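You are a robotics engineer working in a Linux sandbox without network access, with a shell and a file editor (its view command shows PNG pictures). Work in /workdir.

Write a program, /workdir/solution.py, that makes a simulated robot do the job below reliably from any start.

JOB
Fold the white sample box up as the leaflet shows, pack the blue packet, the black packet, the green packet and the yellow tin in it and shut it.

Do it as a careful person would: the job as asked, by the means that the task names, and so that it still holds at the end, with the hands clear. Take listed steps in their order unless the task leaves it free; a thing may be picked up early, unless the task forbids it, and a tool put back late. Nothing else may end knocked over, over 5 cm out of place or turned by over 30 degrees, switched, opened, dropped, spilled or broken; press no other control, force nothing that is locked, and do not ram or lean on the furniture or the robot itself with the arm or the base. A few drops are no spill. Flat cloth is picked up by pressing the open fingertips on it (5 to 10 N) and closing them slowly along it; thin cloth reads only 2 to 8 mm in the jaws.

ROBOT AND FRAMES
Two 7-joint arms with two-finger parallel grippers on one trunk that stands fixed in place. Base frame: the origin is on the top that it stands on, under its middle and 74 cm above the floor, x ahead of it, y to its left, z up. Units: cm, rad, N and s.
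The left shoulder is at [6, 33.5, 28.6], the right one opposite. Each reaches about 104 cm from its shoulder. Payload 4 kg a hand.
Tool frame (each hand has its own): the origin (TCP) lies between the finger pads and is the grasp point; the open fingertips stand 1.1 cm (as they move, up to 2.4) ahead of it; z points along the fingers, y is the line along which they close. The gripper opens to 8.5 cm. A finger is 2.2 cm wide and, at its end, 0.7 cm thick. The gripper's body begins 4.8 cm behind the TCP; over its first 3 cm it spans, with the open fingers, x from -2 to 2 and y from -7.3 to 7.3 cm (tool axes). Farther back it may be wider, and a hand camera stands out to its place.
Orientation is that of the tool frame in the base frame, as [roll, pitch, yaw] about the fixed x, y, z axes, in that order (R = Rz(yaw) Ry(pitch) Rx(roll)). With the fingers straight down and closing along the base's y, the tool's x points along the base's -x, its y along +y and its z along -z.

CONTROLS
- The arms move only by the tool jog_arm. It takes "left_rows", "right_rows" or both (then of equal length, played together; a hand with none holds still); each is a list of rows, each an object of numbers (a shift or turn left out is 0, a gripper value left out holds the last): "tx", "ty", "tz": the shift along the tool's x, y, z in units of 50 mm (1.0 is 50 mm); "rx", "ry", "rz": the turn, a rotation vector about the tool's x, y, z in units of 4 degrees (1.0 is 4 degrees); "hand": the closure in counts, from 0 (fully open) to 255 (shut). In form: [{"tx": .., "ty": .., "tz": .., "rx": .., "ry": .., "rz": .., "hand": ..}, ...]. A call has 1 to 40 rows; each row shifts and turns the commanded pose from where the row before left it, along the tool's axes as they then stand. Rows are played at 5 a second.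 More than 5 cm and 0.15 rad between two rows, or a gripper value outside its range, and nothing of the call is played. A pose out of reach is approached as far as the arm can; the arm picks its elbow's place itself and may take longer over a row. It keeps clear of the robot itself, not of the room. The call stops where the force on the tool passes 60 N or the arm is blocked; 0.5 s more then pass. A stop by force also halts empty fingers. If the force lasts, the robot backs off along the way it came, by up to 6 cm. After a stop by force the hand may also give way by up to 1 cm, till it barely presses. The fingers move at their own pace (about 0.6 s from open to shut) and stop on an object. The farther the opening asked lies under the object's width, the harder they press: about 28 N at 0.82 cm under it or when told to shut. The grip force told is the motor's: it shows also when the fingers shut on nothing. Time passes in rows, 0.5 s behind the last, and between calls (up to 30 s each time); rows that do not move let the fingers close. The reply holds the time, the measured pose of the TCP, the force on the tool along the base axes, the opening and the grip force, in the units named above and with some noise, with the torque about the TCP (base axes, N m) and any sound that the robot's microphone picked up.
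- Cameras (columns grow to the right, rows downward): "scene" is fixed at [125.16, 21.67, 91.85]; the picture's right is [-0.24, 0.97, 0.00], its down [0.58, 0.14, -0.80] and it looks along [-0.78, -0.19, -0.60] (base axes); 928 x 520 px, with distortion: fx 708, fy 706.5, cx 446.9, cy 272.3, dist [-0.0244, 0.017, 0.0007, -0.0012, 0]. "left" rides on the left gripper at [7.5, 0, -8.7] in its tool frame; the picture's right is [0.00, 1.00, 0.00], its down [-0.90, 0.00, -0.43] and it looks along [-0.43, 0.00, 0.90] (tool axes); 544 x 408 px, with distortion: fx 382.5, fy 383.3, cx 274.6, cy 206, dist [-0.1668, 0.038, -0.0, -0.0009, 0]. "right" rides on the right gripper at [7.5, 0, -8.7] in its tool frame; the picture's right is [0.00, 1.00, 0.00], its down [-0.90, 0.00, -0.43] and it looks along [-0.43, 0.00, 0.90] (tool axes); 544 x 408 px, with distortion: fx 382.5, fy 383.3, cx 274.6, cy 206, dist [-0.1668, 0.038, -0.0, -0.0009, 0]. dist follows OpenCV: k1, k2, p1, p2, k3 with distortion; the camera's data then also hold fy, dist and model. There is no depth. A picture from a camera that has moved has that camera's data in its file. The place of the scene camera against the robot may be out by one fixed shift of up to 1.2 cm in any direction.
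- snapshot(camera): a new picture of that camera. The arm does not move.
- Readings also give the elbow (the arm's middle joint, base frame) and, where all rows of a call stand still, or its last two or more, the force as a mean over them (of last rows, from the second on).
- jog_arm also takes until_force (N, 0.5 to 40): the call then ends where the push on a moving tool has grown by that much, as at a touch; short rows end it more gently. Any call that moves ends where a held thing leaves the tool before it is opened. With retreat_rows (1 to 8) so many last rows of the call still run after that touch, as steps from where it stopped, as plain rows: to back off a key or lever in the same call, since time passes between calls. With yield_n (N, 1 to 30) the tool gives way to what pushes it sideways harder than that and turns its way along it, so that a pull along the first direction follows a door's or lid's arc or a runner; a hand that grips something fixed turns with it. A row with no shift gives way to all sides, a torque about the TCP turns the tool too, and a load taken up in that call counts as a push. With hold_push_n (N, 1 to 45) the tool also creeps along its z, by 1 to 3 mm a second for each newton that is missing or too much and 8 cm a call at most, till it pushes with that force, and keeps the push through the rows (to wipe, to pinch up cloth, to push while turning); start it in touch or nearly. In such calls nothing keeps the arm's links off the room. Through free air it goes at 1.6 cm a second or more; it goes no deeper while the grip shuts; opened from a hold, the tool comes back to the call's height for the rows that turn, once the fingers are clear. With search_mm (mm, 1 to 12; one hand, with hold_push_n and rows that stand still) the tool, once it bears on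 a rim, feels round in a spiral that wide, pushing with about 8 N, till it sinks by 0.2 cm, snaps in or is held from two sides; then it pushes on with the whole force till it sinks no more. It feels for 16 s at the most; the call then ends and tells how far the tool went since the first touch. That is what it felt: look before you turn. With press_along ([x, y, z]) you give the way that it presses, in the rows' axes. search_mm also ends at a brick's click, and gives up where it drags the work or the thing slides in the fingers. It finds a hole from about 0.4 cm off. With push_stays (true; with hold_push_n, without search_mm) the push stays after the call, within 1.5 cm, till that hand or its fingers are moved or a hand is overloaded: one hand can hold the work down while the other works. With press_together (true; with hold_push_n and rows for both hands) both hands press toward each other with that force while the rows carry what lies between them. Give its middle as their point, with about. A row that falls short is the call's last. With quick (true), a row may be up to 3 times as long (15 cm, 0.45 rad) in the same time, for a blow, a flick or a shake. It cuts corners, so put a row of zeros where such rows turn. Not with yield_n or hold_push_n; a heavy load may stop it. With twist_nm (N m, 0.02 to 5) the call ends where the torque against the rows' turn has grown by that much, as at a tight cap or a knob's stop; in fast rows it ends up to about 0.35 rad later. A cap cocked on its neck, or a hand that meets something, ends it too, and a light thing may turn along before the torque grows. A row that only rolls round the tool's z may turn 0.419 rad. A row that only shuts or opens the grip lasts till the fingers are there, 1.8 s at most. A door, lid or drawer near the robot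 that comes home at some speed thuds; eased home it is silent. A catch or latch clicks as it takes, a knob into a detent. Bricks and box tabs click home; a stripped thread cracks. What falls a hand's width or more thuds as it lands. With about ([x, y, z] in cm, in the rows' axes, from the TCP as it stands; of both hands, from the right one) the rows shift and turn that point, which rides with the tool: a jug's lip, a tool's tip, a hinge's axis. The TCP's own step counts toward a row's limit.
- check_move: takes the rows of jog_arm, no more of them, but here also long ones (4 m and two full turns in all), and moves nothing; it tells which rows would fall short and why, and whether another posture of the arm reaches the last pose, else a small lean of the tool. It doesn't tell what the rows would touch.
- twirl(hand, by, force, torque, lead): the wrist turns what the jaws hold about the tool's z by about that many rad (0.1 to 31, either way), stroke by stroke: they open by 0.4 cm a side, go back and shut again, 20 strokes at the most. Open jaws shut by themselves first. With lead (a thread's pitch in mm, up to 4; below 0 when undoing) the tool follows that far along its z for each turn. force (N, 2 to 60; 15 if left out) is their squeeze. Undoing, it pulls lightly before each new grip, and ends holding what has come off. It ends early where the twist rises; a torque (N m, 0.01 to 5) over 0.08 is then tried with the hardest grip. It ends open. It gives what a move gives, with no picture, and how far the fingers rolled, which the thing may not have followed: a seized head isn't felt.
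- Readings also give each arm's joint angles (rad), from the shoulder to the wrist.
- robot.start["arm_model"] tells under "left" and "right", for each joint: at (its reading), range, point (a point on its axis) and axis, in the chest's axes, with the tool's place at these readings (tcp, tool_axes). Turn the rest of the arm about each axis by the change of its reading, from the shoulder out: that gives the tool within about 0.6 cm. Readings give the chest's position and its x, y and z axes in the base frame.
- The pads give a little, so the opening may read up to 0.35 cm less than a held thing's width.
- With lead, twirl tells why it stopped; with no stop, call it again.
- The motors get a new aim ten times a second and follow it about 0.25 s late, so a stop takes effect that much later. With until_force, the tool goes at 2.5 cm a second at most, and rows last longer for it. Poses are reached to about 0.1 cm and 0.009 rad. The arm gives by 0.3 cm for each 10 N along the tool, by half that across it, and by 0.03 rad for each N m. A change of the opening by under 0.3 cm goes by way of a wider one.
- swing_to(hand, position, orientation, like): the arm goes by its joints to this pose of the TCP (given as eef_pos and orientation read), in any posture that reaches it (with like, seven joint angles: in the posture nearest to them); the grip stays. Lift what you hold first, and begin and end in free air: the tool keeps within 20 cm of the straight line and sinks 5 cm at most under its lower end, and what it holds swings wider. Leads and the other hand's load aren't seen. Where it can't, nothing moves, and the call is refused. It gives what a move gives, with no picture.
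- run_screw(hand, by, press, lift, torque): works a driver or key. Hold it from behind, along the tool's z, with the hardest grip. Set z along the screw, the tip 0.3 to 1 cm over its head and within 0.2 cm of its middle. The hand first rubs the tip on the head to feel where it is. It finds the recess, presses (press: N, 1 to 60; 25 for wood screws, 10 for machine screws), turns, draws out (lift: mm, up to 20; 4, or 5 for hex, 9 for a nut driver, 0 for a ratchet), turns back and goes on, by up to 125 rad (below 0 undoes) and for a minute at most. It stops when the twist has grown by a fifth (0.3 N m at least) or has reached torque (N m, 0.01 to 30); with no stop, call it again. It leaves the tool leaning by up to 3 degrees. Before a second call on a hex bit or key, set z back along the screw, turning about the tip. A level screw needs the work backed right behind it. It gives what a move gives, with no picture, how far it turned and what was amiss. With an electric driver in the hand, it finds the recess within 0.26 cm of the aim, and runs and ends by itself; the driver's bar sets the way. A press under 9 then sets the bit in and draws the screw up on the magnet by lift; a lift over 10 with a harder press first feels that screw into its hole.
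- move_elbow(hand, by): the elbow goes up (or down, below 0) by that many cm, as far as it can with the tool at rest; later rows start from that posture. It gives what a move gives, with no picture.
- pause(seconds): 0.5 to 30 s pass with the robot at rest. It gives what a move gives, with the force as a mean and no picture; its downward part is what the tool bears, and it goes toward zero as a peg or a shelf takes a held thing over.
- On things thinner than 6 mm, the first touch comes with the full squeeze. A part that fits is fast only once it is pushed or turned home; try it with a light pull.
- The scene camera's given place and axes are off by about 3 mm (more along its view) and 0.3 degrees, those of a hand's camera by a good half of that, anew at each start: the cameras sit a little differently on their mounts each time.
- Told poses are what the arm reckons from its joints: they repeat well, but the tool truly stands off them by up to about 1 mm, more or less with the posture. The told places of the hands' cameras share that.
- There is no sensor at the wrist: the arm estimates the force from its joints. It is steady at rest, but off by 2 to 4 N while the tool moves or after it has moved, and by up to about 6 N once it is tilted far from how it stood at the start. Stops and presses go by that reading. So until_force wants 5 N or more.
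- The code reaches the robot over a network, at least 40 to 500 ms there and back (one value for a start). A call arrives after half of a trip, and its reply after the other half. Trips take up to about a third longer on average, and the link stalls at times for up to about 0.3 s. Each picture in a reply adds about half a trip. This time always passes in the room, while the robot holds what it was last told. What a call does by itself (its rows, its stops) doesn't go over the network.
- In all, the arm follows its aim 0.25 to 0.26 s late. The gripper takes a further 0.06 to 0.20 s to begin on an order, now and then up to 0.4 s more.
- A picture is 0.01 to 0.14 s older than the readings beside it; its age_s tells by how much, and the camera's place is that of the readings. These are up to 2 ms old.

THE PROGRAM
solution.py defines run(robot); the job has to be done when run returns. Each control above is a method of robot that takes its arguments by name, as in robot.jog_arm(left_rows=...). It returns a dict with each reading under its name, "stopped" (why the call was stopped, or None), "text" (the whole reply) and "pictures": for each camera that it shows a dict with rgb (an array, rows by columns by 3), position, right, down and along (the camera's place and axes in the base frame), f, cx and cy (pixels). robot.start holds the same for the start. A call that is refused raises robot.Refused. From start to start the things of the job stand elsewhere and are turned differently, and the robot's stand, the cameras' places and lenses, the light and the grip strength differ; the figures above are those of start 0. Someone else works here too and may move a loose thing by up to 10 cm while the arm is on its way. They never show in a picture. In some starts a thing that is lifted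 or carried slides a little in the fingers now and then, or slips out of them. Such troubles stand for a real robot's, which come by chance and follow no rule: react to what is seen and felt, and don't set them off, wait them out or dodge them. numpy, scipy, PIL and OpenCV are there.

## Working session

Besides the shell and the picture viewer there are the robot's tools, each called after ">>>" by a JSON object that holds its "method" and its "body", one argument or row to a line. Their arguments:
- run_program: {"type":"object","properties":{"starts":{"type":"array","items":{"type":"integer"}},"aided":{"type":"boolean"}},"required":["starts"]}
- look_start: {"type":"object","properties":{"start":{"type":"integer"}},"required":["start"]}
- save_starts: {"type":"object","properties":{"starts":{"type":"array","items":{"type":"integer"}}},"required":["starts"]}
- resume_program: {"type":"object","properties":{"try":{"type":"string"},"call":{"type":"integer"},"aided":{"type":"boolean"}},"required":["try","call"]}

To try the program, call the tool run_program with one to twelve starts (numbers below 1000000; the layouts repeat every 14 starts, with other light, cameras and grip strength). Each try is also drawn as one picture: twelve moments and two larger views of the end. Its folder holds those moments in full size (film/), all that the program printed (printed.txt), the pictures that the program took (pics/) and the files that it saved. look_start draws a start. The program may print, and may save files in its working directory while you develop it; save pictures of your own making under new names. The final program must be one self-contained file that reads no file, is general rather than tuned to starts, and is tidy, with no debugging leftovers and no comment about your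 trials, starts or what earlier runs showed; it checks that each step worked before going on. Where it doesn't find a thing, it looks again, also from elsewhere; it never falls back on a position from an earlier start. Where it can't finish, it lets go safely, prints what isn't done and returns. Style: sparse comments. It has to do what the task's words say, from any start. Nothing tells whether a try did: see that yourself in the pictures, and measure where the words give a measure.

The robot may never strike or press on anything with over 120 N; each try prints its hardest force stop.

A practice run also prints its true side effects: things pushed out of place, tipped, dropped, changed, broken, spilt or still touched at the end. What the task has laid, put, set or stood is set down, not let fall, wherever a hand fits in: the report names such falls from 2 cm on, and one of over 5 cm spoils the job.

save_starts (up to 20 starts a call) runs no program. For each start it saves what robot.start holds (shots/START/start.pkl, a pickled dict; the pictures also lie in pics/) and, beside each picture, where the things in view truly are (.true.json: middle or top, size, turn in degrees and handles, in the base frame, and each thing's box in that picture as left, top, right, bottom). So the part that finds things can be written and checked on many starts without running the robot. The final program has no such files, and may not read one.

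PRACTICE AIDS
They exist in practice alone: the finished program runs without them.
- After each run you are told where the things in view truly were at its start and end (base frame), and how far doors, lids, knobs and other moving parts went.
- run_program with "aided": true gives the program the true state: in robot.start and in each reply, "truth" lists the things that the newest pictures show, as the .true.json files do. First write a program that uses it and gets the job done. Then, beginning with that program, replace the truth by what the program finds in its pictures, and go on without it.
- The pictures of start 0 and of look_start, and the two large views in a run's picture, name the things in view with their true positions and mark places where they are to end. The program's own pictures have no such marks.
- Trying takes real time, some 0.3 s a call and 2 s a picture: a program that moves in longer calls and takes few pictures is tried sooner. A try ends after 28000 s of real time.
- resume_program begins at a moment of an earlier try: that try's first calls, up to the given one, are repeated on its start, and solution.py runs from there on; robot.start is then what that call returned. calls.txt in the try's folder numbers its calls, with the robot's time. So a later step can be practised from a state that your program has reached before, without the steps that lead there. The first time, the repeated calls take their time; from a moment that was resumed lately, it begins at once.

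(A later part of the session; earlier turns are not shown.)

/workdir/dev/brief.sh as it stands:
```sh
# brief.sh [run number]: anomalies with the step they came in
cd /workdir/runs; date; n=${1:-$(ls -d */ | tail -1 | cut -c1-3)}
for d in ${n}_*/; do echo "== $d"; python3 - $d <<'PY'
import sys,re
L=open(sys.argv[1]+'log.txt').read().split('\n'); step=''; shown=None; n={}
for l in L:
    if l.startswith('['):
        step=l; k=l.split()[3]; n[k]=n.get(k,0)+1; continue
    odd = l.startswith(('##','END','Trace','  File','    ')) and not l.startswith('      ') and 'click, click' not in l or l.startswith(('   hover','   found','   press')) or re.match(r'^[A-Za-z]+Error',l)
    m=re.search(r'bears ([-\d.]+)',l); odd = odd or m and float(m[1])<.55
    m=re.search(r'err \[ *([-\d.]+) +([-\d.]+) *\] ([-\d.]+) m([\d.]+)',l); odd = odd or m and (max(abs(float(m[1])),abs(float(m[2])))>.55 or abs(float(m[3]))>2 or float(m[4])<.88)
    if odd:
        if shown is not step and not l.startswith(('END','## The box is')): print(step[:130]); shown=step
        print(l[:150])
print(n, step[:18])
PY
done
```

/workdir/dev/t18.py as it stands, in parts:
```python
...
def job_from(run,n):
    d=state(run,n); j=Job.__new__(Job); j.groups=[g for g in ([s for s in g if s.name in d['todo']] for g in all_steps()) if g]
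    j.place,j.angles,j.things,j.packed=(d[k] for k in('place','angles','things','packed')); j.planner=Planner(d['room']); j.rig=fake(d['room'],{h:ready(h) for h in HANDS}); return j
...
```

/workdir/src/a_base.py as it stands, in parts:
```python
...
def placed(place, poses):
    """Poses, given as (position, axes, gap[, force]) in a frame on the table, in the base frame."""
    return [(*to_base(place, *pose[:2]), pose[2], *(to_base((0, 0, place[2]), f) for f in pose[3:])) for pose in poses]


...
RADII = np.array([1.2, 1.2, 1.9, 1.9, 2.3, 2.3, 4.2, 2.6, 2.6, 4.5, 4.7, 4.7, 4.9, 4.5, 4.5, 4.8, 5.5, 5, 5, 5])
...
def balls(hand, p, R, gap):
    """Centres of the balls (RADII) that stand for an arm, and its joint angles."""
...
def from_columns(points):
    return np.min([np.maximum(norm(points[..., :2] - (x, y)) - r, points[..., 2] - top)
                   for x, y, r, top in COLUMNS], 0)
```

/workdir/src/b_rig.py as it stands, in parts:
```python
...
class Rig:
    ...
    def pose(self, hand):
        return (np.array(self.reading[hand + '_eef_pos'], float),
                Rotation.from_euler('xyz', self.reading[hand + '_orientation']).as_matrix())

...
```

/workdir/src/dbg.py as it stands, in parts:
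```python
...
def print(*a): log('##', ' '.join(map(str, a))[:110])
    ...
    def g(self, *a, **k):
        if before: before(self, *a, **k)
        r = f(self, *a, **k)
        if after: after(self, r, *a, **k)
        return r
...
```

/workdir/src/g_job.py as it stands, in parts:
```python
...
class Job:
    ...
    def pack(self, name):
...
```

```bash
cd /workdir; sh dev/brief.sh | grep -v "^   found\|hover False\|FOLD lid"
```

```text
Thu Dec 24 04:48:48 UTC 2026
== 058_start140/

     swing 7 left [ 2.49 -0.23 -2.84  1.3  -0.07  1.62  1.22]
[143 456s 554r] FOLD e+- left 0 1
     >> 150 jog_arm stopped in row 12 (left hand): the force on the tool changed by as much as was asked
## Setback: the left hand met something on its way down
[160 495s 580r] FOLD e+- left 0 2
     >> 166 jog_arm stopped in row 13 (left hand): the force on the tool changed by as much as was asked
## Setback: the left hand met something on its way down
[176 534s 604r] FOLD e+- left 0 3
     >> 183 jog_arm stopped in row 12 (left hand): the force on the tool changed by as much as was asked
## Setback: the left hand met something on its way down
## The box is folded, packed and shut.
END 1159r bw=90 fw=90 iw=102 lbe=90 lfe=90 llwng=89 ls=89 l=91 lf=89 rbe=90 rfe=90 rlwng=95 rs=89 wt=77
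{'survey': 1, 'PARK': 2, 'SLIDE': 3, 'FOLD': 17, 'PACK': 4} [409 1131s 1085r] 
== 058_start141/
[179 509s 544r] PARK green packet right db0.5 [ 8. 21. 18.] -> [ 22. -46.   0.] err [-0.2  0.3]
## Setback: the green packet is not between the fingers
[202 574s 600r] PARK green packet right db1.0 [ 8. 21. 18.] -> [ 16. -40.   0.] err [-1.6 -7.8]
     >> 203 jog_arm right hand out of reach, approached as far as the arm can: row 22 (row 22: the arm would meet the robot's body; short by 0.6 cm an
[374 1060s 1000r] PARK green packet right db5.7 [  9.  29. 200.] -> [ 20. -38. 240.] err [-0.2  0.4]
     >> 383 jog_arm stopped in row 6 (right hand): the force on the tool changed by as much as was asked
     >> 384 jog_arm stopped in row 2 (right hand): the force on the tool changed by as much as was asked
## Setback: the green packet does not go down
     >> 387 jog_arm right hand out of reach, approached as far as the arm can: row 3 (row 3: the arm would meet the robot's body; short by 0.5 cm and 
     >> 388 jog_arm right hand out of reach, approached as far as the arm can: row 1 (row 1: the arm would meet the robot's body; short by 0.5 cm and 
## Setback: the green packet does not go down
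     >> 391 jog_arm right hand out of reach, approached as far as the arm can: row 2 (row 2: the arm would meet the robot's body; short by 0.3 cm and 
     >> 392 jog_arm right hand out of reach, approached as far as the arm can: row 1 (row 1: the arm would meet the robot's body; short by 0.5 cm and 
## Setback: the green packet does not go down
     >> 395 jog_arm right hand out of reach, approached as far as the arm can: row 4 (row 4: the arm would meet the robot's body; short by 0.5 cm and 
     >> 396 jog_arm right hand out of reach, approached as far as the arm can: row 1 (row 1: the arm would meet the robot's body; short by 0.5 cm and 
## Setback: the green packet does not go down
     >> 399 jog_arm right hand out of reach, approached as far as the arm can: row 9 (row 9: the arm would meet the robot's body; short by 0.5 cm and 
     >> 400 jog_arm stopped in row 4 (right hand): the force on the tool changed by as much as was asked
## Setback: the green packet does not go down
## Stopped, as the green packet does not go down. Not done: green packet, yellow tin, back, lid
     >> 403 jog_arm right hand out of reach, approached as far as the arm can: row 6 (row 6: the arm would meet the robot's body; short by 0.5 cm and 
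     >> 404 jog_arm stopped in row 7 (right hand): the force on the tool changed by as much as was asked
## The hands could not draw back all the way: the green packet does not go down
END 1059r fw=90 iw=99 lbe=85 lfe=90 llwng=95 ls=89 lf=63 rbe=86 rfe=90 rlwng=95 rs=89 wt=80
{'survey': 1, 'FOLD': 11, 'SLIDE': 8, 'PARK': 4, 'PACK': 2} [374 1060s 1000r] 
== 058_start144/
[214 641s 660r] FOLD e++ right 0 5
[289 866s 850r] PARK black packet right db0.5 [ 18. -14. 270.] -> [ 36. -52.  30.] err [0.  0.3]
     >> 298 jog_arm stopped in row 15 (right hand): the force on the tool changed by as much as was asked
## The box is folded, packed and shut.
END 1304r bw=88 fw=90 iw=99 lbe=90 lfe=90 llwng=94 ls=89 l=92 lf=88 rbe=90 rfe=90 rlwng=93 rs=89 wt=80
{'survey': 1, 'FOLD': 15, 'SLIDE': 8, 'PARK': 8, 'PACK': 4} [461 1339s 1221r] 
== 058_start145/
[48 120s 164r] FOLD s+ left 0 23
   press right F [ 2.  0. 34.] miss [-0.05  0.18 -0.09]
## The box is folded, packed and shut.
END 1299r bw=88 fw=90 iw=96 lbe=90 lfe=90 llwng=94 ls=89 l=93 lf=87 rbe=90 rfe=90 rlwng=91 rs=89 wt=83
{'survey': 1, 'SLIDE': 10, 'FOLD': 13, 'PARK': 6, 'PACK': 4} [476 1381s 1218r] 
== 058_start148/
[115 439s 631r] FOLD e-+ left 0 0
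     >> 124 jog_arm stopped in row 13 (left hand): the force on the tool changed by as much as was asked
## Setback: the left hand met something on its way down
[216 695s 826r] PARK yellow tin right db0.5 [41. 30.  0.] -> [14. 26. 30.] err [-2.05  1.8 ]
[330 1024s 1103r] PACK blue packet left db0.0 [ 12. -12.   0.] -> [ 32.  15. 570.] err [-0.2  0.1]
## Setback: the arms stopped on their way: stopped in row 24 (left hand): the held thing left the tool; the comma
[344 1058s 1125r] PACK blue packet right db0.0 [26.  6.  0.] -> [ 33.  14. 391.] err [2.74 3.64]
[384 1149s 1188r] PACK yellow tin right db0.0 [14. 26. 30.] -> [ 38.  17. 301.] err [-0.3 -0.1]
     >> 385 jog_arm right hand out of reach, approached as far as the arm can: row 23 (row 23: the arm would meet the robot's body; short by 0.9 cm an
     >> 386 jog_arm right hand out of reach, approached as far as the arm can: row 2 (row 2: the arm would meet the robot's body; short by 0.7 cm and 
     >> 388 jog_arm right hand out of reach, approached as far as the arm can: row 25 (row 25: the arm would meet the robot's body; short by 0.7 cm an
     >> 390 jog_arm right hand out of reach, approached as far as the arm can: row 30 (row 30: the arm would meet the other arm; short by 2.9 cm and 0
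     >> 392 jog_arm right hand out of reach, approached as far as the arm can: row 27 (row 27: the arm would meet the other arm; short by 0.5 cm and 0
## Setback: the arms stopped on their way: out of reach
[400 1217s 1232r] PACK yellow tin right db0.0 [14. 26. 30.] -> [ 39.  17. 302.] err [-0.3 -0.1]
     >> 401 jog_arm right hand out of reach, approached as far as the arm can: row 28 (row 28: the arm would meet the robot's body; short by 0.7 cm an
     >> 402 jog_arm right hand out of reach, approached as far as the arm can: row 2 (row 2: the arm would meet the robot's body; short by 0.7 cm and 
     >> 403 jog_arm right hand out of reach, approached as far as the arm can: row 1 (row 1: the arm would meet the other arm; short by 3.4 cm and 0.0
     >> 405 jog_arm right hand out of reach, approached as far as the arm can: row 25 (row 25: the arm would meet the other arm; short by 0.9 cm and 0
     >> 408 jog_arm right hand out of reach, approached as far as the arm can: row 28 (row 28: the arm would meet the other arm; short by 3.6 cm and 0
## Setback: the arms stopped on their way: out of reach
[417 1281s 1273r] PACK yellow tin right db0.0 [14. 26. 30.] -> [ 39.  17. 302.] err [-0.3 -0.1]
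     >> 418 jog_arm right hand out of reach, approached as far as the arm can: row 28 (row 28: the arm would meet the robot's body; short by 0.8 cm an
     >> 419 jog_arm right hand out of reach, approached as far as the arm can: row 2 (row 2: the arm would meet the robot's body; short by 0.8 cm and 
     >> 421 jog_arm right hand out of reach, approached as far as the arm can: row 25 (row 25: the arm would meet the robot's body; short by 0.8 cm an
     >> 423 jog_arm right hand out of reach, approached as far as the arm can: row 30 (row 30: the arm would meet the other arm; short by 2.0 cm and 0
     >> 426 jog_arm right hand out of reach, approached as far as the arm can: row 28 (row 28: the arm would meet the other arm; short by 3.3 cm and 0
## Setback: the arms stopped on their way: out of reach
[434 1354s 1318r] PACK yellow tin right db0.0 [14. 26. 30.] -> [ 39.  17. 301.] err [-0.3 -0.1]
     >> 435 jog_arm right hand out of reach, approached as far as the arm can: row 28 (row 28: the arm would meet the robot's body; short by 0.7 cm an
     >> 436 jog_arm right hand out of reach, approached as far as the arm can: row 2 (row 2: the arm would meet the robot's body; short by 0.7 cm and 
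     >> 438 jog_arm right hand out of reach, approached as far as the arm can: row 25 (row 25: the arm would meet the robot's body; short by 0.5 cm an
     >> 440 jog_arm right hand out of reach, approached as far as the arm can: row 25 (row 25: the arm would meet the other arm; short by 1.1 cm and 0
     >> 442 jog_arm right hand out of reach, approached as far as the arm can: row 28 (row 28: the arm would meet the other arm; short by 3.7 cm and 0
## Setback: the arms stopped on their way: out of reach
[450 1423s 1359r] PACK yellow tin right db0.0 [14. 26. 30.] -> [ 39.  17. 301.] err [-0.3 -0.1]
     >> 451 jog_arm right hand out of reach, approached as far as the arm can: row 28 (row 28: the arm would meet the robot's body; short by 0.7 cm an
     >> 452 jog_arm right hand out of reach, approached as far as the arm can: row 2 (row 2: the arm would meet the robot's body; short by 0.7 cm and 
     >> 454 jog_arm right hand out of reach, approached as far as the arm can: row 25 (row 25: the arm would meet the robot's body; short by 0.8 cm an
     >> 455 jog_arm right hand out of reach, approached as far as the arm can: row 8 (row 8: the arm would meet the other arm; short by 3.7 cm and 0.0
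     >> 458 jog_arm right hand out of reach, approached as far as the arm can: row 28 (row 28: the arm would meet the other arm; short by 3.3 cm and 0
## Setback: the arms stopped on their way: out of reach
## Stopped, as the arms stopped on their way: out of reach. Not done: yellow tin, back, lid
END 1387r fw=90 iw=94 lbe=86 lfe=90 llwng=94 ls=89 lf=64 rbe=85 rfe=90 rlwng=96 rs=89 wt=85
{'survey': 1, 'FOLD': 13, 'PARK': 5, 'SLIDE': 3, 'PACK': 10} [450 1423s 1359r] 
== 058_start150/
[351 973s 905r] PACK green packet right db0.0 [12. 10.  0.] -> [ 21.  -4. 375.] err [0. 0.]
     >> 358 jog_arm stopped in row 14 (right hand): the force on the tool changed by as much as was asked
## The box is folded, packed and shut.
END 1090r bw=89 fw=90 iw=101 lbe=90 lfe=90 llwng=95 ls=89 l=92 lf=88 rbe=90 rfe=90 rlwng=96 rs=89 wt=78
{'survey': 1, 'SLIDE': 5, 'PARK': 4, 'FOLD': 14, 'PACK': 4} [402 1100s 1010r] 
== 058_start151/
[294 791s 733r] PACK blue packet right db1.0 [ 18.  36. 330.] -> [ 10. -20. 417.] err [-0.1  0.1]
     >> 302 jog_arm stopped in row 15 (right hand): the force on the tool changed by as much as was asked
[306 822s 752r] PACK black packet right db0.5 [ 28.  28. 146.] -> [ 18. -19. 418.] err [0.  0.3]
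     >> 314 jog_arm stopped in row 15 (right hand): the force on the tool changed by as much as was asked
[318 850s 771r] PARK green packet right db2.5 [ 1. 24.  2.] -> [ 28.  20. 120.] err [-0.5  0.2]
## Setback: no free way for the arms
[327 879s 788r] PARK green packet right db2.5 [ 1. 24.  2.] -> [ 28.  20. 120.] err [-0.5  0.2]
## Setback: no free way for the arms
[334 905s 806r] PARK green packet right db2.5 [ 1. 24.  2.] -> [ 28.  20. 120.] err [-0.5  0.2]
## Setback: no free way for the arms
[341 932s 825r] PARK green packet right db2.5 [ 1. 24.  2.] -> [ 28.  20. 120.] err [-0.5  0.2]
## Setback: no free way for the arms
[348 958s 843r] PARK green packet right db2.5 [ 1. 24.  2.] -> [ 28.  20. 120.] err [-0.5  0.2]
## Setback: no free way for the arms
## Stopped, as no free way for the arms. Not done: green packet, yellow tin, back, lid
END 850r fw=90 iw=100 lbe=84 lfe=90 llwng=94 ls=89 lf=63 rbe=84 rfe=90 rlwng=95 rs=89 wt=79
{'survey': 1, 'FOLD': 12, 'SLIDE': 4, 'PARK': 6, 'PACK': 2} [348 958s 843r] PA
== 058_start152/
[28 81s 139r] PARK green packet right db1.0 [ 27.   7. 111.] -> [ 0. 12. 30.] err [0. 0.]
     >> 37 jog_arm stopped in row 14 (right hand): the force on the tool changed by as much as was asked
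[50 136s 181r] PARK blue packet right db1.0 [ 33. -13.  46.] -> [  4. -48. 300.] err [0.05 0.2 ]
     >> 56 jog_arm stopped in row 21 (right hand): the arm was blocked
## Setback: the arms stopped on their way: stopped in row 21 (right hand): the arm was blocked; the commanded pos
     >> 59 jog_arm stopped in row 15 (right hand): the force on the tool changed by as much as was asked
[78 215s 237r] PARK yellow tin right db0.5 [35. -2.  0.] -> [  8.  12. 150.] err [ 0.   -0.05]
## Setback: the arms stopped on their way: stopped in row 11 (right hand): the held thing left the tool; the comm
[95 260s 263r] PARK yellow tin right db0.5 [28.  2.  0.] -> [ 8. 12. 30.] err [-4.53  2.31]
[124 342s 327r] PARK blue packet right db1.0 [ 36. -14.   0.] -> [  4. -48. 300.] err [-0.1  0.1]
     >> 133 jog_arm stopped in row 14 (right hand): the force on the tool changed by as much as was asked
     >> 134 jog_arm stopped in row 2 (right hand): the force on the tool changed by as much as was asked
[156 424s 386r] FOLD s- left 0 5
[189 542s 501r] FOLD s+ right 0 7
[257 742s 678r] FOLD e-- right 1 0
[453 1306s 1130r] PACK blue packet right db1.0 [  4. -48. 300.] -> [ 23.   7. 343.] err [ 0.1 -0.3]
     >> 460 jog_arm the right upper arm leant on something, up to 28 N
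     >> 462 jog_arm stopped in row 14 (right hand): the force on the tool changed by as much as was asked
## The box is folded, packed and shut.
END 1375r bw=88 fw=90 iw=101 lbe=90 lfe=90 llwng=96 ls=89 l=93 lf=87 rbe=90 rfe=90 rlwng=95 rs=89 wt=78
{'survey': 1, 'PARK': 12, 'SLIDE': 8, 'FOLD': 16, 'PACK': 4} [540 1552s 1300r] 
```

```bash
cd /workdir/runs; grep -v "^   settle" 058_start141/log.txt | cut -c1-200 | sed -n '14,62p'
```

```text
[146 432s 479r] FOLD e-+ left 0 7
   look at [ 25.4 -13.2  10.4] err [0.37 0.29] 0.4 m0.96 n1 e-+=106 | lbe=85 lfe=86 ls=86 rbe=-12 rfe=86 rs=85
[162 469s 507r] FOLD e++ left 0 7
   look at [ 25.4 -13.2  10.4] err [0.37 0.36] 0.4 m0.97 n1 e++=93 | lbe=85 lfe=86 ls=86 rbe=86 rfe=86 rs=83
[179 509s 544r] PARK green packet right db0.5 [ 8. 21. 18.] -> [ 22. -46.   0.] err [-0.2  0.3]
## Setback: the green packet is not between the fingers
[192 544s 575r] SLIDE left [-9.  0.  5.] 0.0 to [25.2 -7.3 10.6] 4
[202 574s 600r] PARK green packet right db1.0 [ 8. 21. 18.] -> [ 16. -40.   0.] err [-1.6 -7.8]
     >> 203 jog_arm right hand out of reach, approached as far as the arm can: row 22 (row 22: the arm would meet the robot's body; short by 0.6 cm and 0.0 rad)
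   found green packet [  9.  29. 200.] err [-0.2  0.4]
[210 600s 621r] SLIDE left [-9.  0.  5.] 0.0 to [21.2 -5.3 30.6] 3
[222 636s 641r] FOLD inner left 0 7
   look at [21.2 -5.  30.9] err [0.24 0.31] -0.1 m0.98 n1 inner=26 | iw=16 wt=3
[236 672s 677r] SLIDE left [-9.  0.  5.] 0.0 to [21.2 -3.  50.9] 3
[246 701s 696r] FOLD front left 0 0
     >> 267 jog_arm heard: click, click
   look at [21.6 -2.8 50.8] err [0.26 0.06] -0.2 m0.99 n1 front=90 | fw=90 iw=99 wt=80
[274 782s 782r] SLIDE left [9. 0. 5.] 0.0 to [ 15.6 -20.8 -29.2] 11
[283 816s 805r] FOLD flap left 0 0
   look at [ 16.  -20.8 -28.9] err [0.31 0.14] 0.1 m0.99 n1 flap=63 | fw=90 iw=99 lf=63 wt=80
[301 857s 840r] FOLD w- right 0 0
   look at [ 16.2 -20.9 -28.9] err [-0.25  0.15] 0.1 m0.99 n1 w-=96 | fw=90 iw=99 llwng=95 lf=63 wt=80
[322 919s 889r] SLIDE left [9. 0. 5.] 0.0 to [ 22.2 -16.9   1.1] 4
[332 950s 910r] FOLD w+ left 0 2
   look at [ 22.3 -16.9   1.3] err [0.12 0.29] 0.3 m0.99 n1 w+=104 | fw=90 iw=99 llwng=95 lf=63 rlwng=95 wt=80
[351 1000s 952r] PACK blue packet left db0.5 [24. 32.  0.] -> [ 19. -19.  91.] err [0.5 0. ]
[363 1034s 979r] PACK black packet left db1.0 [ 17.  40. -12.] -> [ 26. -13. 271.] err [-0.1  0.1]
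[374 1060s 1000r] PARK green packet right db5.7 [  9.  29. 200.] -> [ 20. -38. 240.] err [-0.2  0.4]
     >> 383 jog_arm stopped in row 6 (right hand): the force on the tool changed by as much as was asked
     >> 384 jog_arm stopped in row 2 (right hand): the force on the tool changed by as much as was asked
## Setback: the green packet does not go down
     >> 387 jog_arm right hand out of reach, approached as far as the arm can: row 3 (row 3: the arm would meet the robot's body; short by 0.5 cm and 0.0 rad)
     >> 388 jog_arm right hand out of reach, approached as far as the arm can: row 1 (row 1: the arm would meet the robot's body; short by 0.5 cm and 0.0 rad)
## Setback: the green packet does not go down
     >> 391 jog_arm right hand out of reach, approached as far as the arm can: row 2 (row 2: the arm would meet the robot's body; short by 0.3 cm and 0.0 rad)
     >> 392 jog_arm right hand out of reach, approached as far as the arm can: row 1 (row 1: the arm would meet the robot's body; short by 0.5 cm and 0.0 rad)
## Setback: the green packet does not go down
     >> 395 jog_arm right hand out of reach, approached as far as the arm can: row 4 (row 4: the arm would meet the robot's body; short by 0.5 cm and 0.0 rad)
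     >> 396 jog_arm right hand out of reach, approached as far as the arm can: row 1 (row 1: the arm would meet the robot's body; short by 0.5 cm and 0.0 rad)
## Setback: the green packet does not go down
     >> 399 jog_arm right hand out of reach, approached as far as the arm can: row 9 (row 9: the arm would meet the robot's body; short by 0.5 cm and 0.0 rad)
     >> 400 jog_arm stopped in row 4 (right hand): the force on the tool changed by as much as was asked
## Setback: the green packet does not go down
## Stopped, as the green packet does not go down. Not done: green packet, yellow tin, back, lid
     >> 403 jog_arm right hand out of reach, approached as far as the arm can: row 6 (row 6: the arm would meet the robot's body; short by 0.5 cm and 0.0 rad)
     >> 404 jog_arm stopped in row 7 (right hand): the force on the tool changed by as much as was asked
## The hands could not draw back all the way: the green packet does not go down
END 1059r fw=90 iw=99 lbe=85 lfe=90 llwng=95 ls=89 lf=63 rbe=86 rfe=90 rlwng=95 rs=89 wt=80
```

View /workdir/runs/058_start141/film.png

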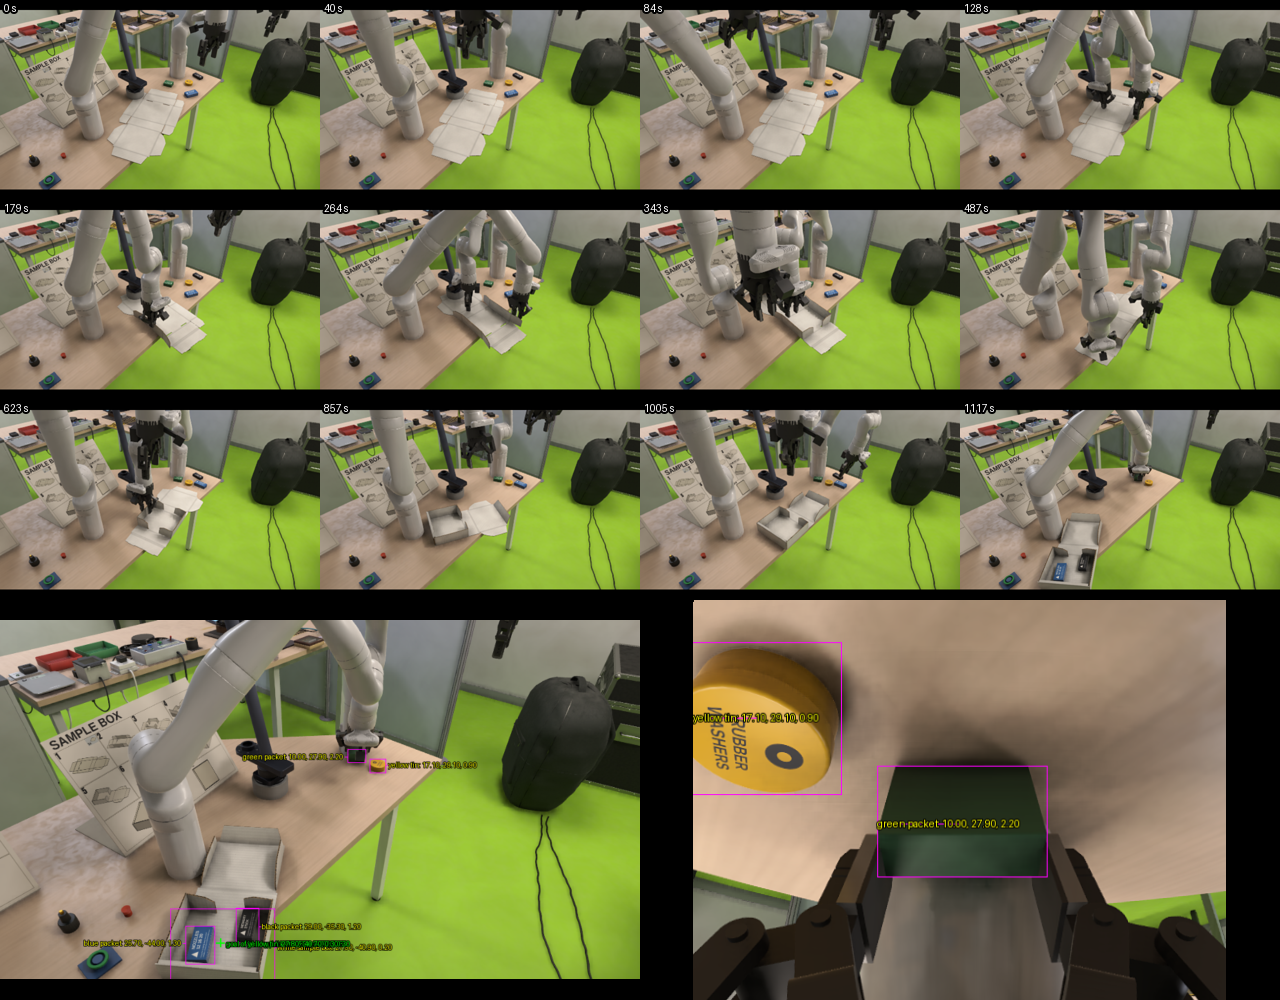

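```bash
cd /workdir/dev; grep -h "robot's body" ../runs/0[45]*/log.txt | wc -l; grep -h "other arm" ../runs/0[45]*/log.txt | wc -l; cat > t27.py <<'E'
exec(open('t18.py').read().split("if __name__")[0])
NAMES='f f k k b b body cam cam2 h1 h2 h3 wrist fa1 fa2 fa3 elbow ua1 ua2 ua3'.split()
def explain(hand,pose,gap=6):
    c,q=balls(hand,*pose[:2],gap); d=from_columns(c)-RADII
    print('  ',hand,pose[0],pose[1][:,2],pose[1][:,0],'q',q,'nearest',[(NAMES[i],round(d[i],1),c[i].round().tolist()) for i in np.argsort(d[:-1])[:3]])
for run,n,name in (('058_start148',384,'yellow tin'),('058_start151',318,'green packet'),('058_start141',374,'green packet')):
    j=job_from(run,n); print(run,j.place,j.things)
    def carry(n,h,g,t,l=0):
        for at,z in ((j.things[n],7),(j.things[n],0),(t,7),(t,0)): explain(h,placed(at,[(g.p+z*Z,g.R,None)])[0])
    j.carry=carry; j.pack(name)
E
python3 t27.py; sed -n 384,394p ../runs/058_start148/calls.txt; grep -n "38[5-9] \|39[0-2] " ../runs/058_start148/log.txt | cut -c1-250
```

```text
34
27
058_start148 [ 35.84  12.88 300.94] {'yellow tin': array([14., 26., 30.])}
   right [14.  26.   9.6] [ 0.  0. -1.] [ 0.5  -0.87  0.  ] q [1.44 0.88 0.   1.19 0.   1.08 2.48] nearest [('h1', np.float64(0.8), [14.0, 26.0, 24.0]), ('h2', np.float64(1.1), [14.0, 26.0, 29.0]), ('h3', np.float64(1.1), [14.0, 26.0, 35.0])]
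   right [14.  26.   2.6] [ 0.  0. -1.] [ 0.5  -0.87  0.  ] q [1.44 0.97 0.   1.24 0.   0.93 2.48] nearest [('h1', np.float64(0.8), [14.0, 26.0, 17.0]), ('wrist', np.float64(0.9), [14.0, 26.0, 34.0]), ('h2', np.float64(1.1), [14.0, 26.0, 22.0])]
   right [38.42 17.34  9.6 ] [ 0.  0. -1.] [-0.86 -0.51  0.  ] q [ 1.    0.88  0.    1.18  0.    1.08 -2.68] nearest [('ua2', np.float64(8.0), [16.0, -18.0, 44.0]), ('ua1', np.float64(15.2), [20.0, -12.0, 49.0]), ('elbow', np.float64(16.3), [23.0, -6.0, 55.0])]
   right [38.42 17.34  2.6 ] [ 0.  0. -1.] [-0.86 -0.51  0.  ] q [ 1.    0.98  0.    1.22  0.    0.94 -2.68] nearest [('ua2', np.float64(9.4), [17.0, -17.0, 42.0]), ('ua1', np.float64(15.7), [21.0, -11.0, 47.0]), ('elbow', np.float64(17.1), [25.0, -4.0, 52.0])]
058_start151 [ 13.86 -19.82 328.24] {'green packet': array([ 1. , 24.4,  1.5]), 'yellow tin': array([17.8, 22.9,  0. ])}
   right [-0.57 24.36  9.71] [ 0.71  0.02 -0.71] [0.71 0.02 0.71] q [ 2.03  1.09  0.    1.04 -0.7   1.45  2.25] nearest [('f', np.float64(2.2), [-0.0, 28.0, 9.0]), ('elbow', np.float64(2.6), [-11.0, -0.0, 48.0]), ('ua1', np.float64(2.7), [-7.0, -7.0, 44.0])]
   right [-0.57 24.36  2.71] [ 0.71  0.02 -0.71] [0.71 0.02 0.71] q [ 2.03  1.2   0.    1.04 -0.71  1.37  2.32] nearest [('f', np.float64(2.2), [-0.0, 28.0, 2.0]), ('ua1', np.float64(2.3), [-8.0, -6.0, 41.0]), ('k', np.float64(3.2), [-3.0, 28.0, 5.0])]
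   right [28.79 18.64  9.71] [-0.35  0.61 -0.71] [-0.35  0.61  0.71] q [ 0.78  0.8   0.    1.77  1.24  0.81 -2.32] nearest [('ua2', np.float64(6.7), [18.0, -22.0, 45.0]), ('ua1', np.float64(13.3), [23.0, -17.0, 51.0]), ('f', np.float64(19.1), [26.0, 17.0, 9.0])]
   right [28.79 18.64  2.71] [-0.35  0.61 -0.71] [-0.35  0.61  0.71] q [ 0.78  0.95  0.    1.76  1.38  0.77 -2.52] nearest [('ua2', np.float64(8.9), [20.0, -20.0, 42.0]), ('ua1', np.float64(16.5), [25.0, -15.0, 48.0]), ('f', np.float64(19.1), [26.0, 17.0, 2.0])]
058_start141 [ 22.54 -17.     1.16] {'green packet': array([  9.4,  28.7, 199.5]), 'yellow tin': array([16.95, 29.35,  0.  ])}
   right [ 9.97 27.86  9.71] [-0.28  0.41 -0.87] [ 0.49 -0.71 -0.5 ] q [1.31 0.75 0.   1.64 0.82 0.55 1.62] nearest [('f', np.float64(0.9), [7.0, 26.0, 9.0]), ('f', np.float64(0.9), [12.0, 30.0, 9.0]), ('body', np.float64(2.0), [13.0, 24.0, 18.0])]
   right [ 9.97 27.86  2.71] [-0.28  0.41 -0.87] [ 0.49 -0.71 -0.5 ] q [1.31 0.88 0.   1.66 1.04 0.45 1.36] nearest [('f', np.float64(0.9), [7.0, 26.0, 2.0]), ('f', np.float64(0.9), [12.0, 30.0, 2.0]), ('body', np.float64(2.0), [13.0, 24.0, 11.0])]
   right [ 20.98 -38.26   9.71] [-0.48  0.13 -0.87] [ 0.84 -0.22 -0.5 ] q [-0.28  0.49 -0.    2.28 -0.01  0.9  -0.01] nearest [('f', np.float64(9.2), [21.0, -35.0, 9.0]), ('f', np.float64(9.5), [20.0, -41.0, 9.0]), ('ua2', np.float64(10.4), [17.0, -37.0, 49.0])]
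   right [ 20.98 -38.26   2.71] [-0.48  0.13 -0.87] [ 0.84 -0.22 -0.5 ] q [-0.28  0.7  -0.    2.31 -0.02  0.65 -0.  ] nearest [('ua2', np.float64(7.6), [21.0, -38.0, 47.0]), ('f', np.float64(9.2), [21.0, -35.0, 2.0]), ('f', np.float64(9.5), [20.0, -41.0, 2.0])]
384 1148.9 s snapshot
385 1155.1 s jog_arm
386 1156.2 s jog_arm
387 1163.0 s jog_arm
388 1168.7 s jog_arm
389 1178.9 s jog_arm
390 1186.5 s jog_arm
391 1193.9 s jog_arm
392 1199.9 s jog_arm
393 1201.0 s pause
394 1202.3 s jog_arm
53:     >> 385 jog_arm right hand out of reach, approached as far as the arm can: row 23 (row 23: the arm would meet the robot's body; short by 0.9 cm and 0.017 rad)
54:     >> 386 jog_arm right hand out of reach, approached as far as the arm can: row 2 (row 2: the arm would meet the robot's body; short by 0.7 cm and 0.017 rad)
55:     >> 388 jog_arm right hand out of reach, approached as far as the arm can: row 25 (row 25: the arm would meet the robot's body; short by 0.7 cm and 0.0 rad)
56:     >> 390 jog_arm right hand out of reach, approached as far as the arm can: row 30 (row 30: the arm would meet the other arm; short by 2.9 cm and 0.0 rad)
57:     >> 392 jog_arm right hand out of reach, approached as far as the arm can: row 27 (row 27: the arm would meet the other arm; short by 0.5 cm and 0.0 rad)
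```

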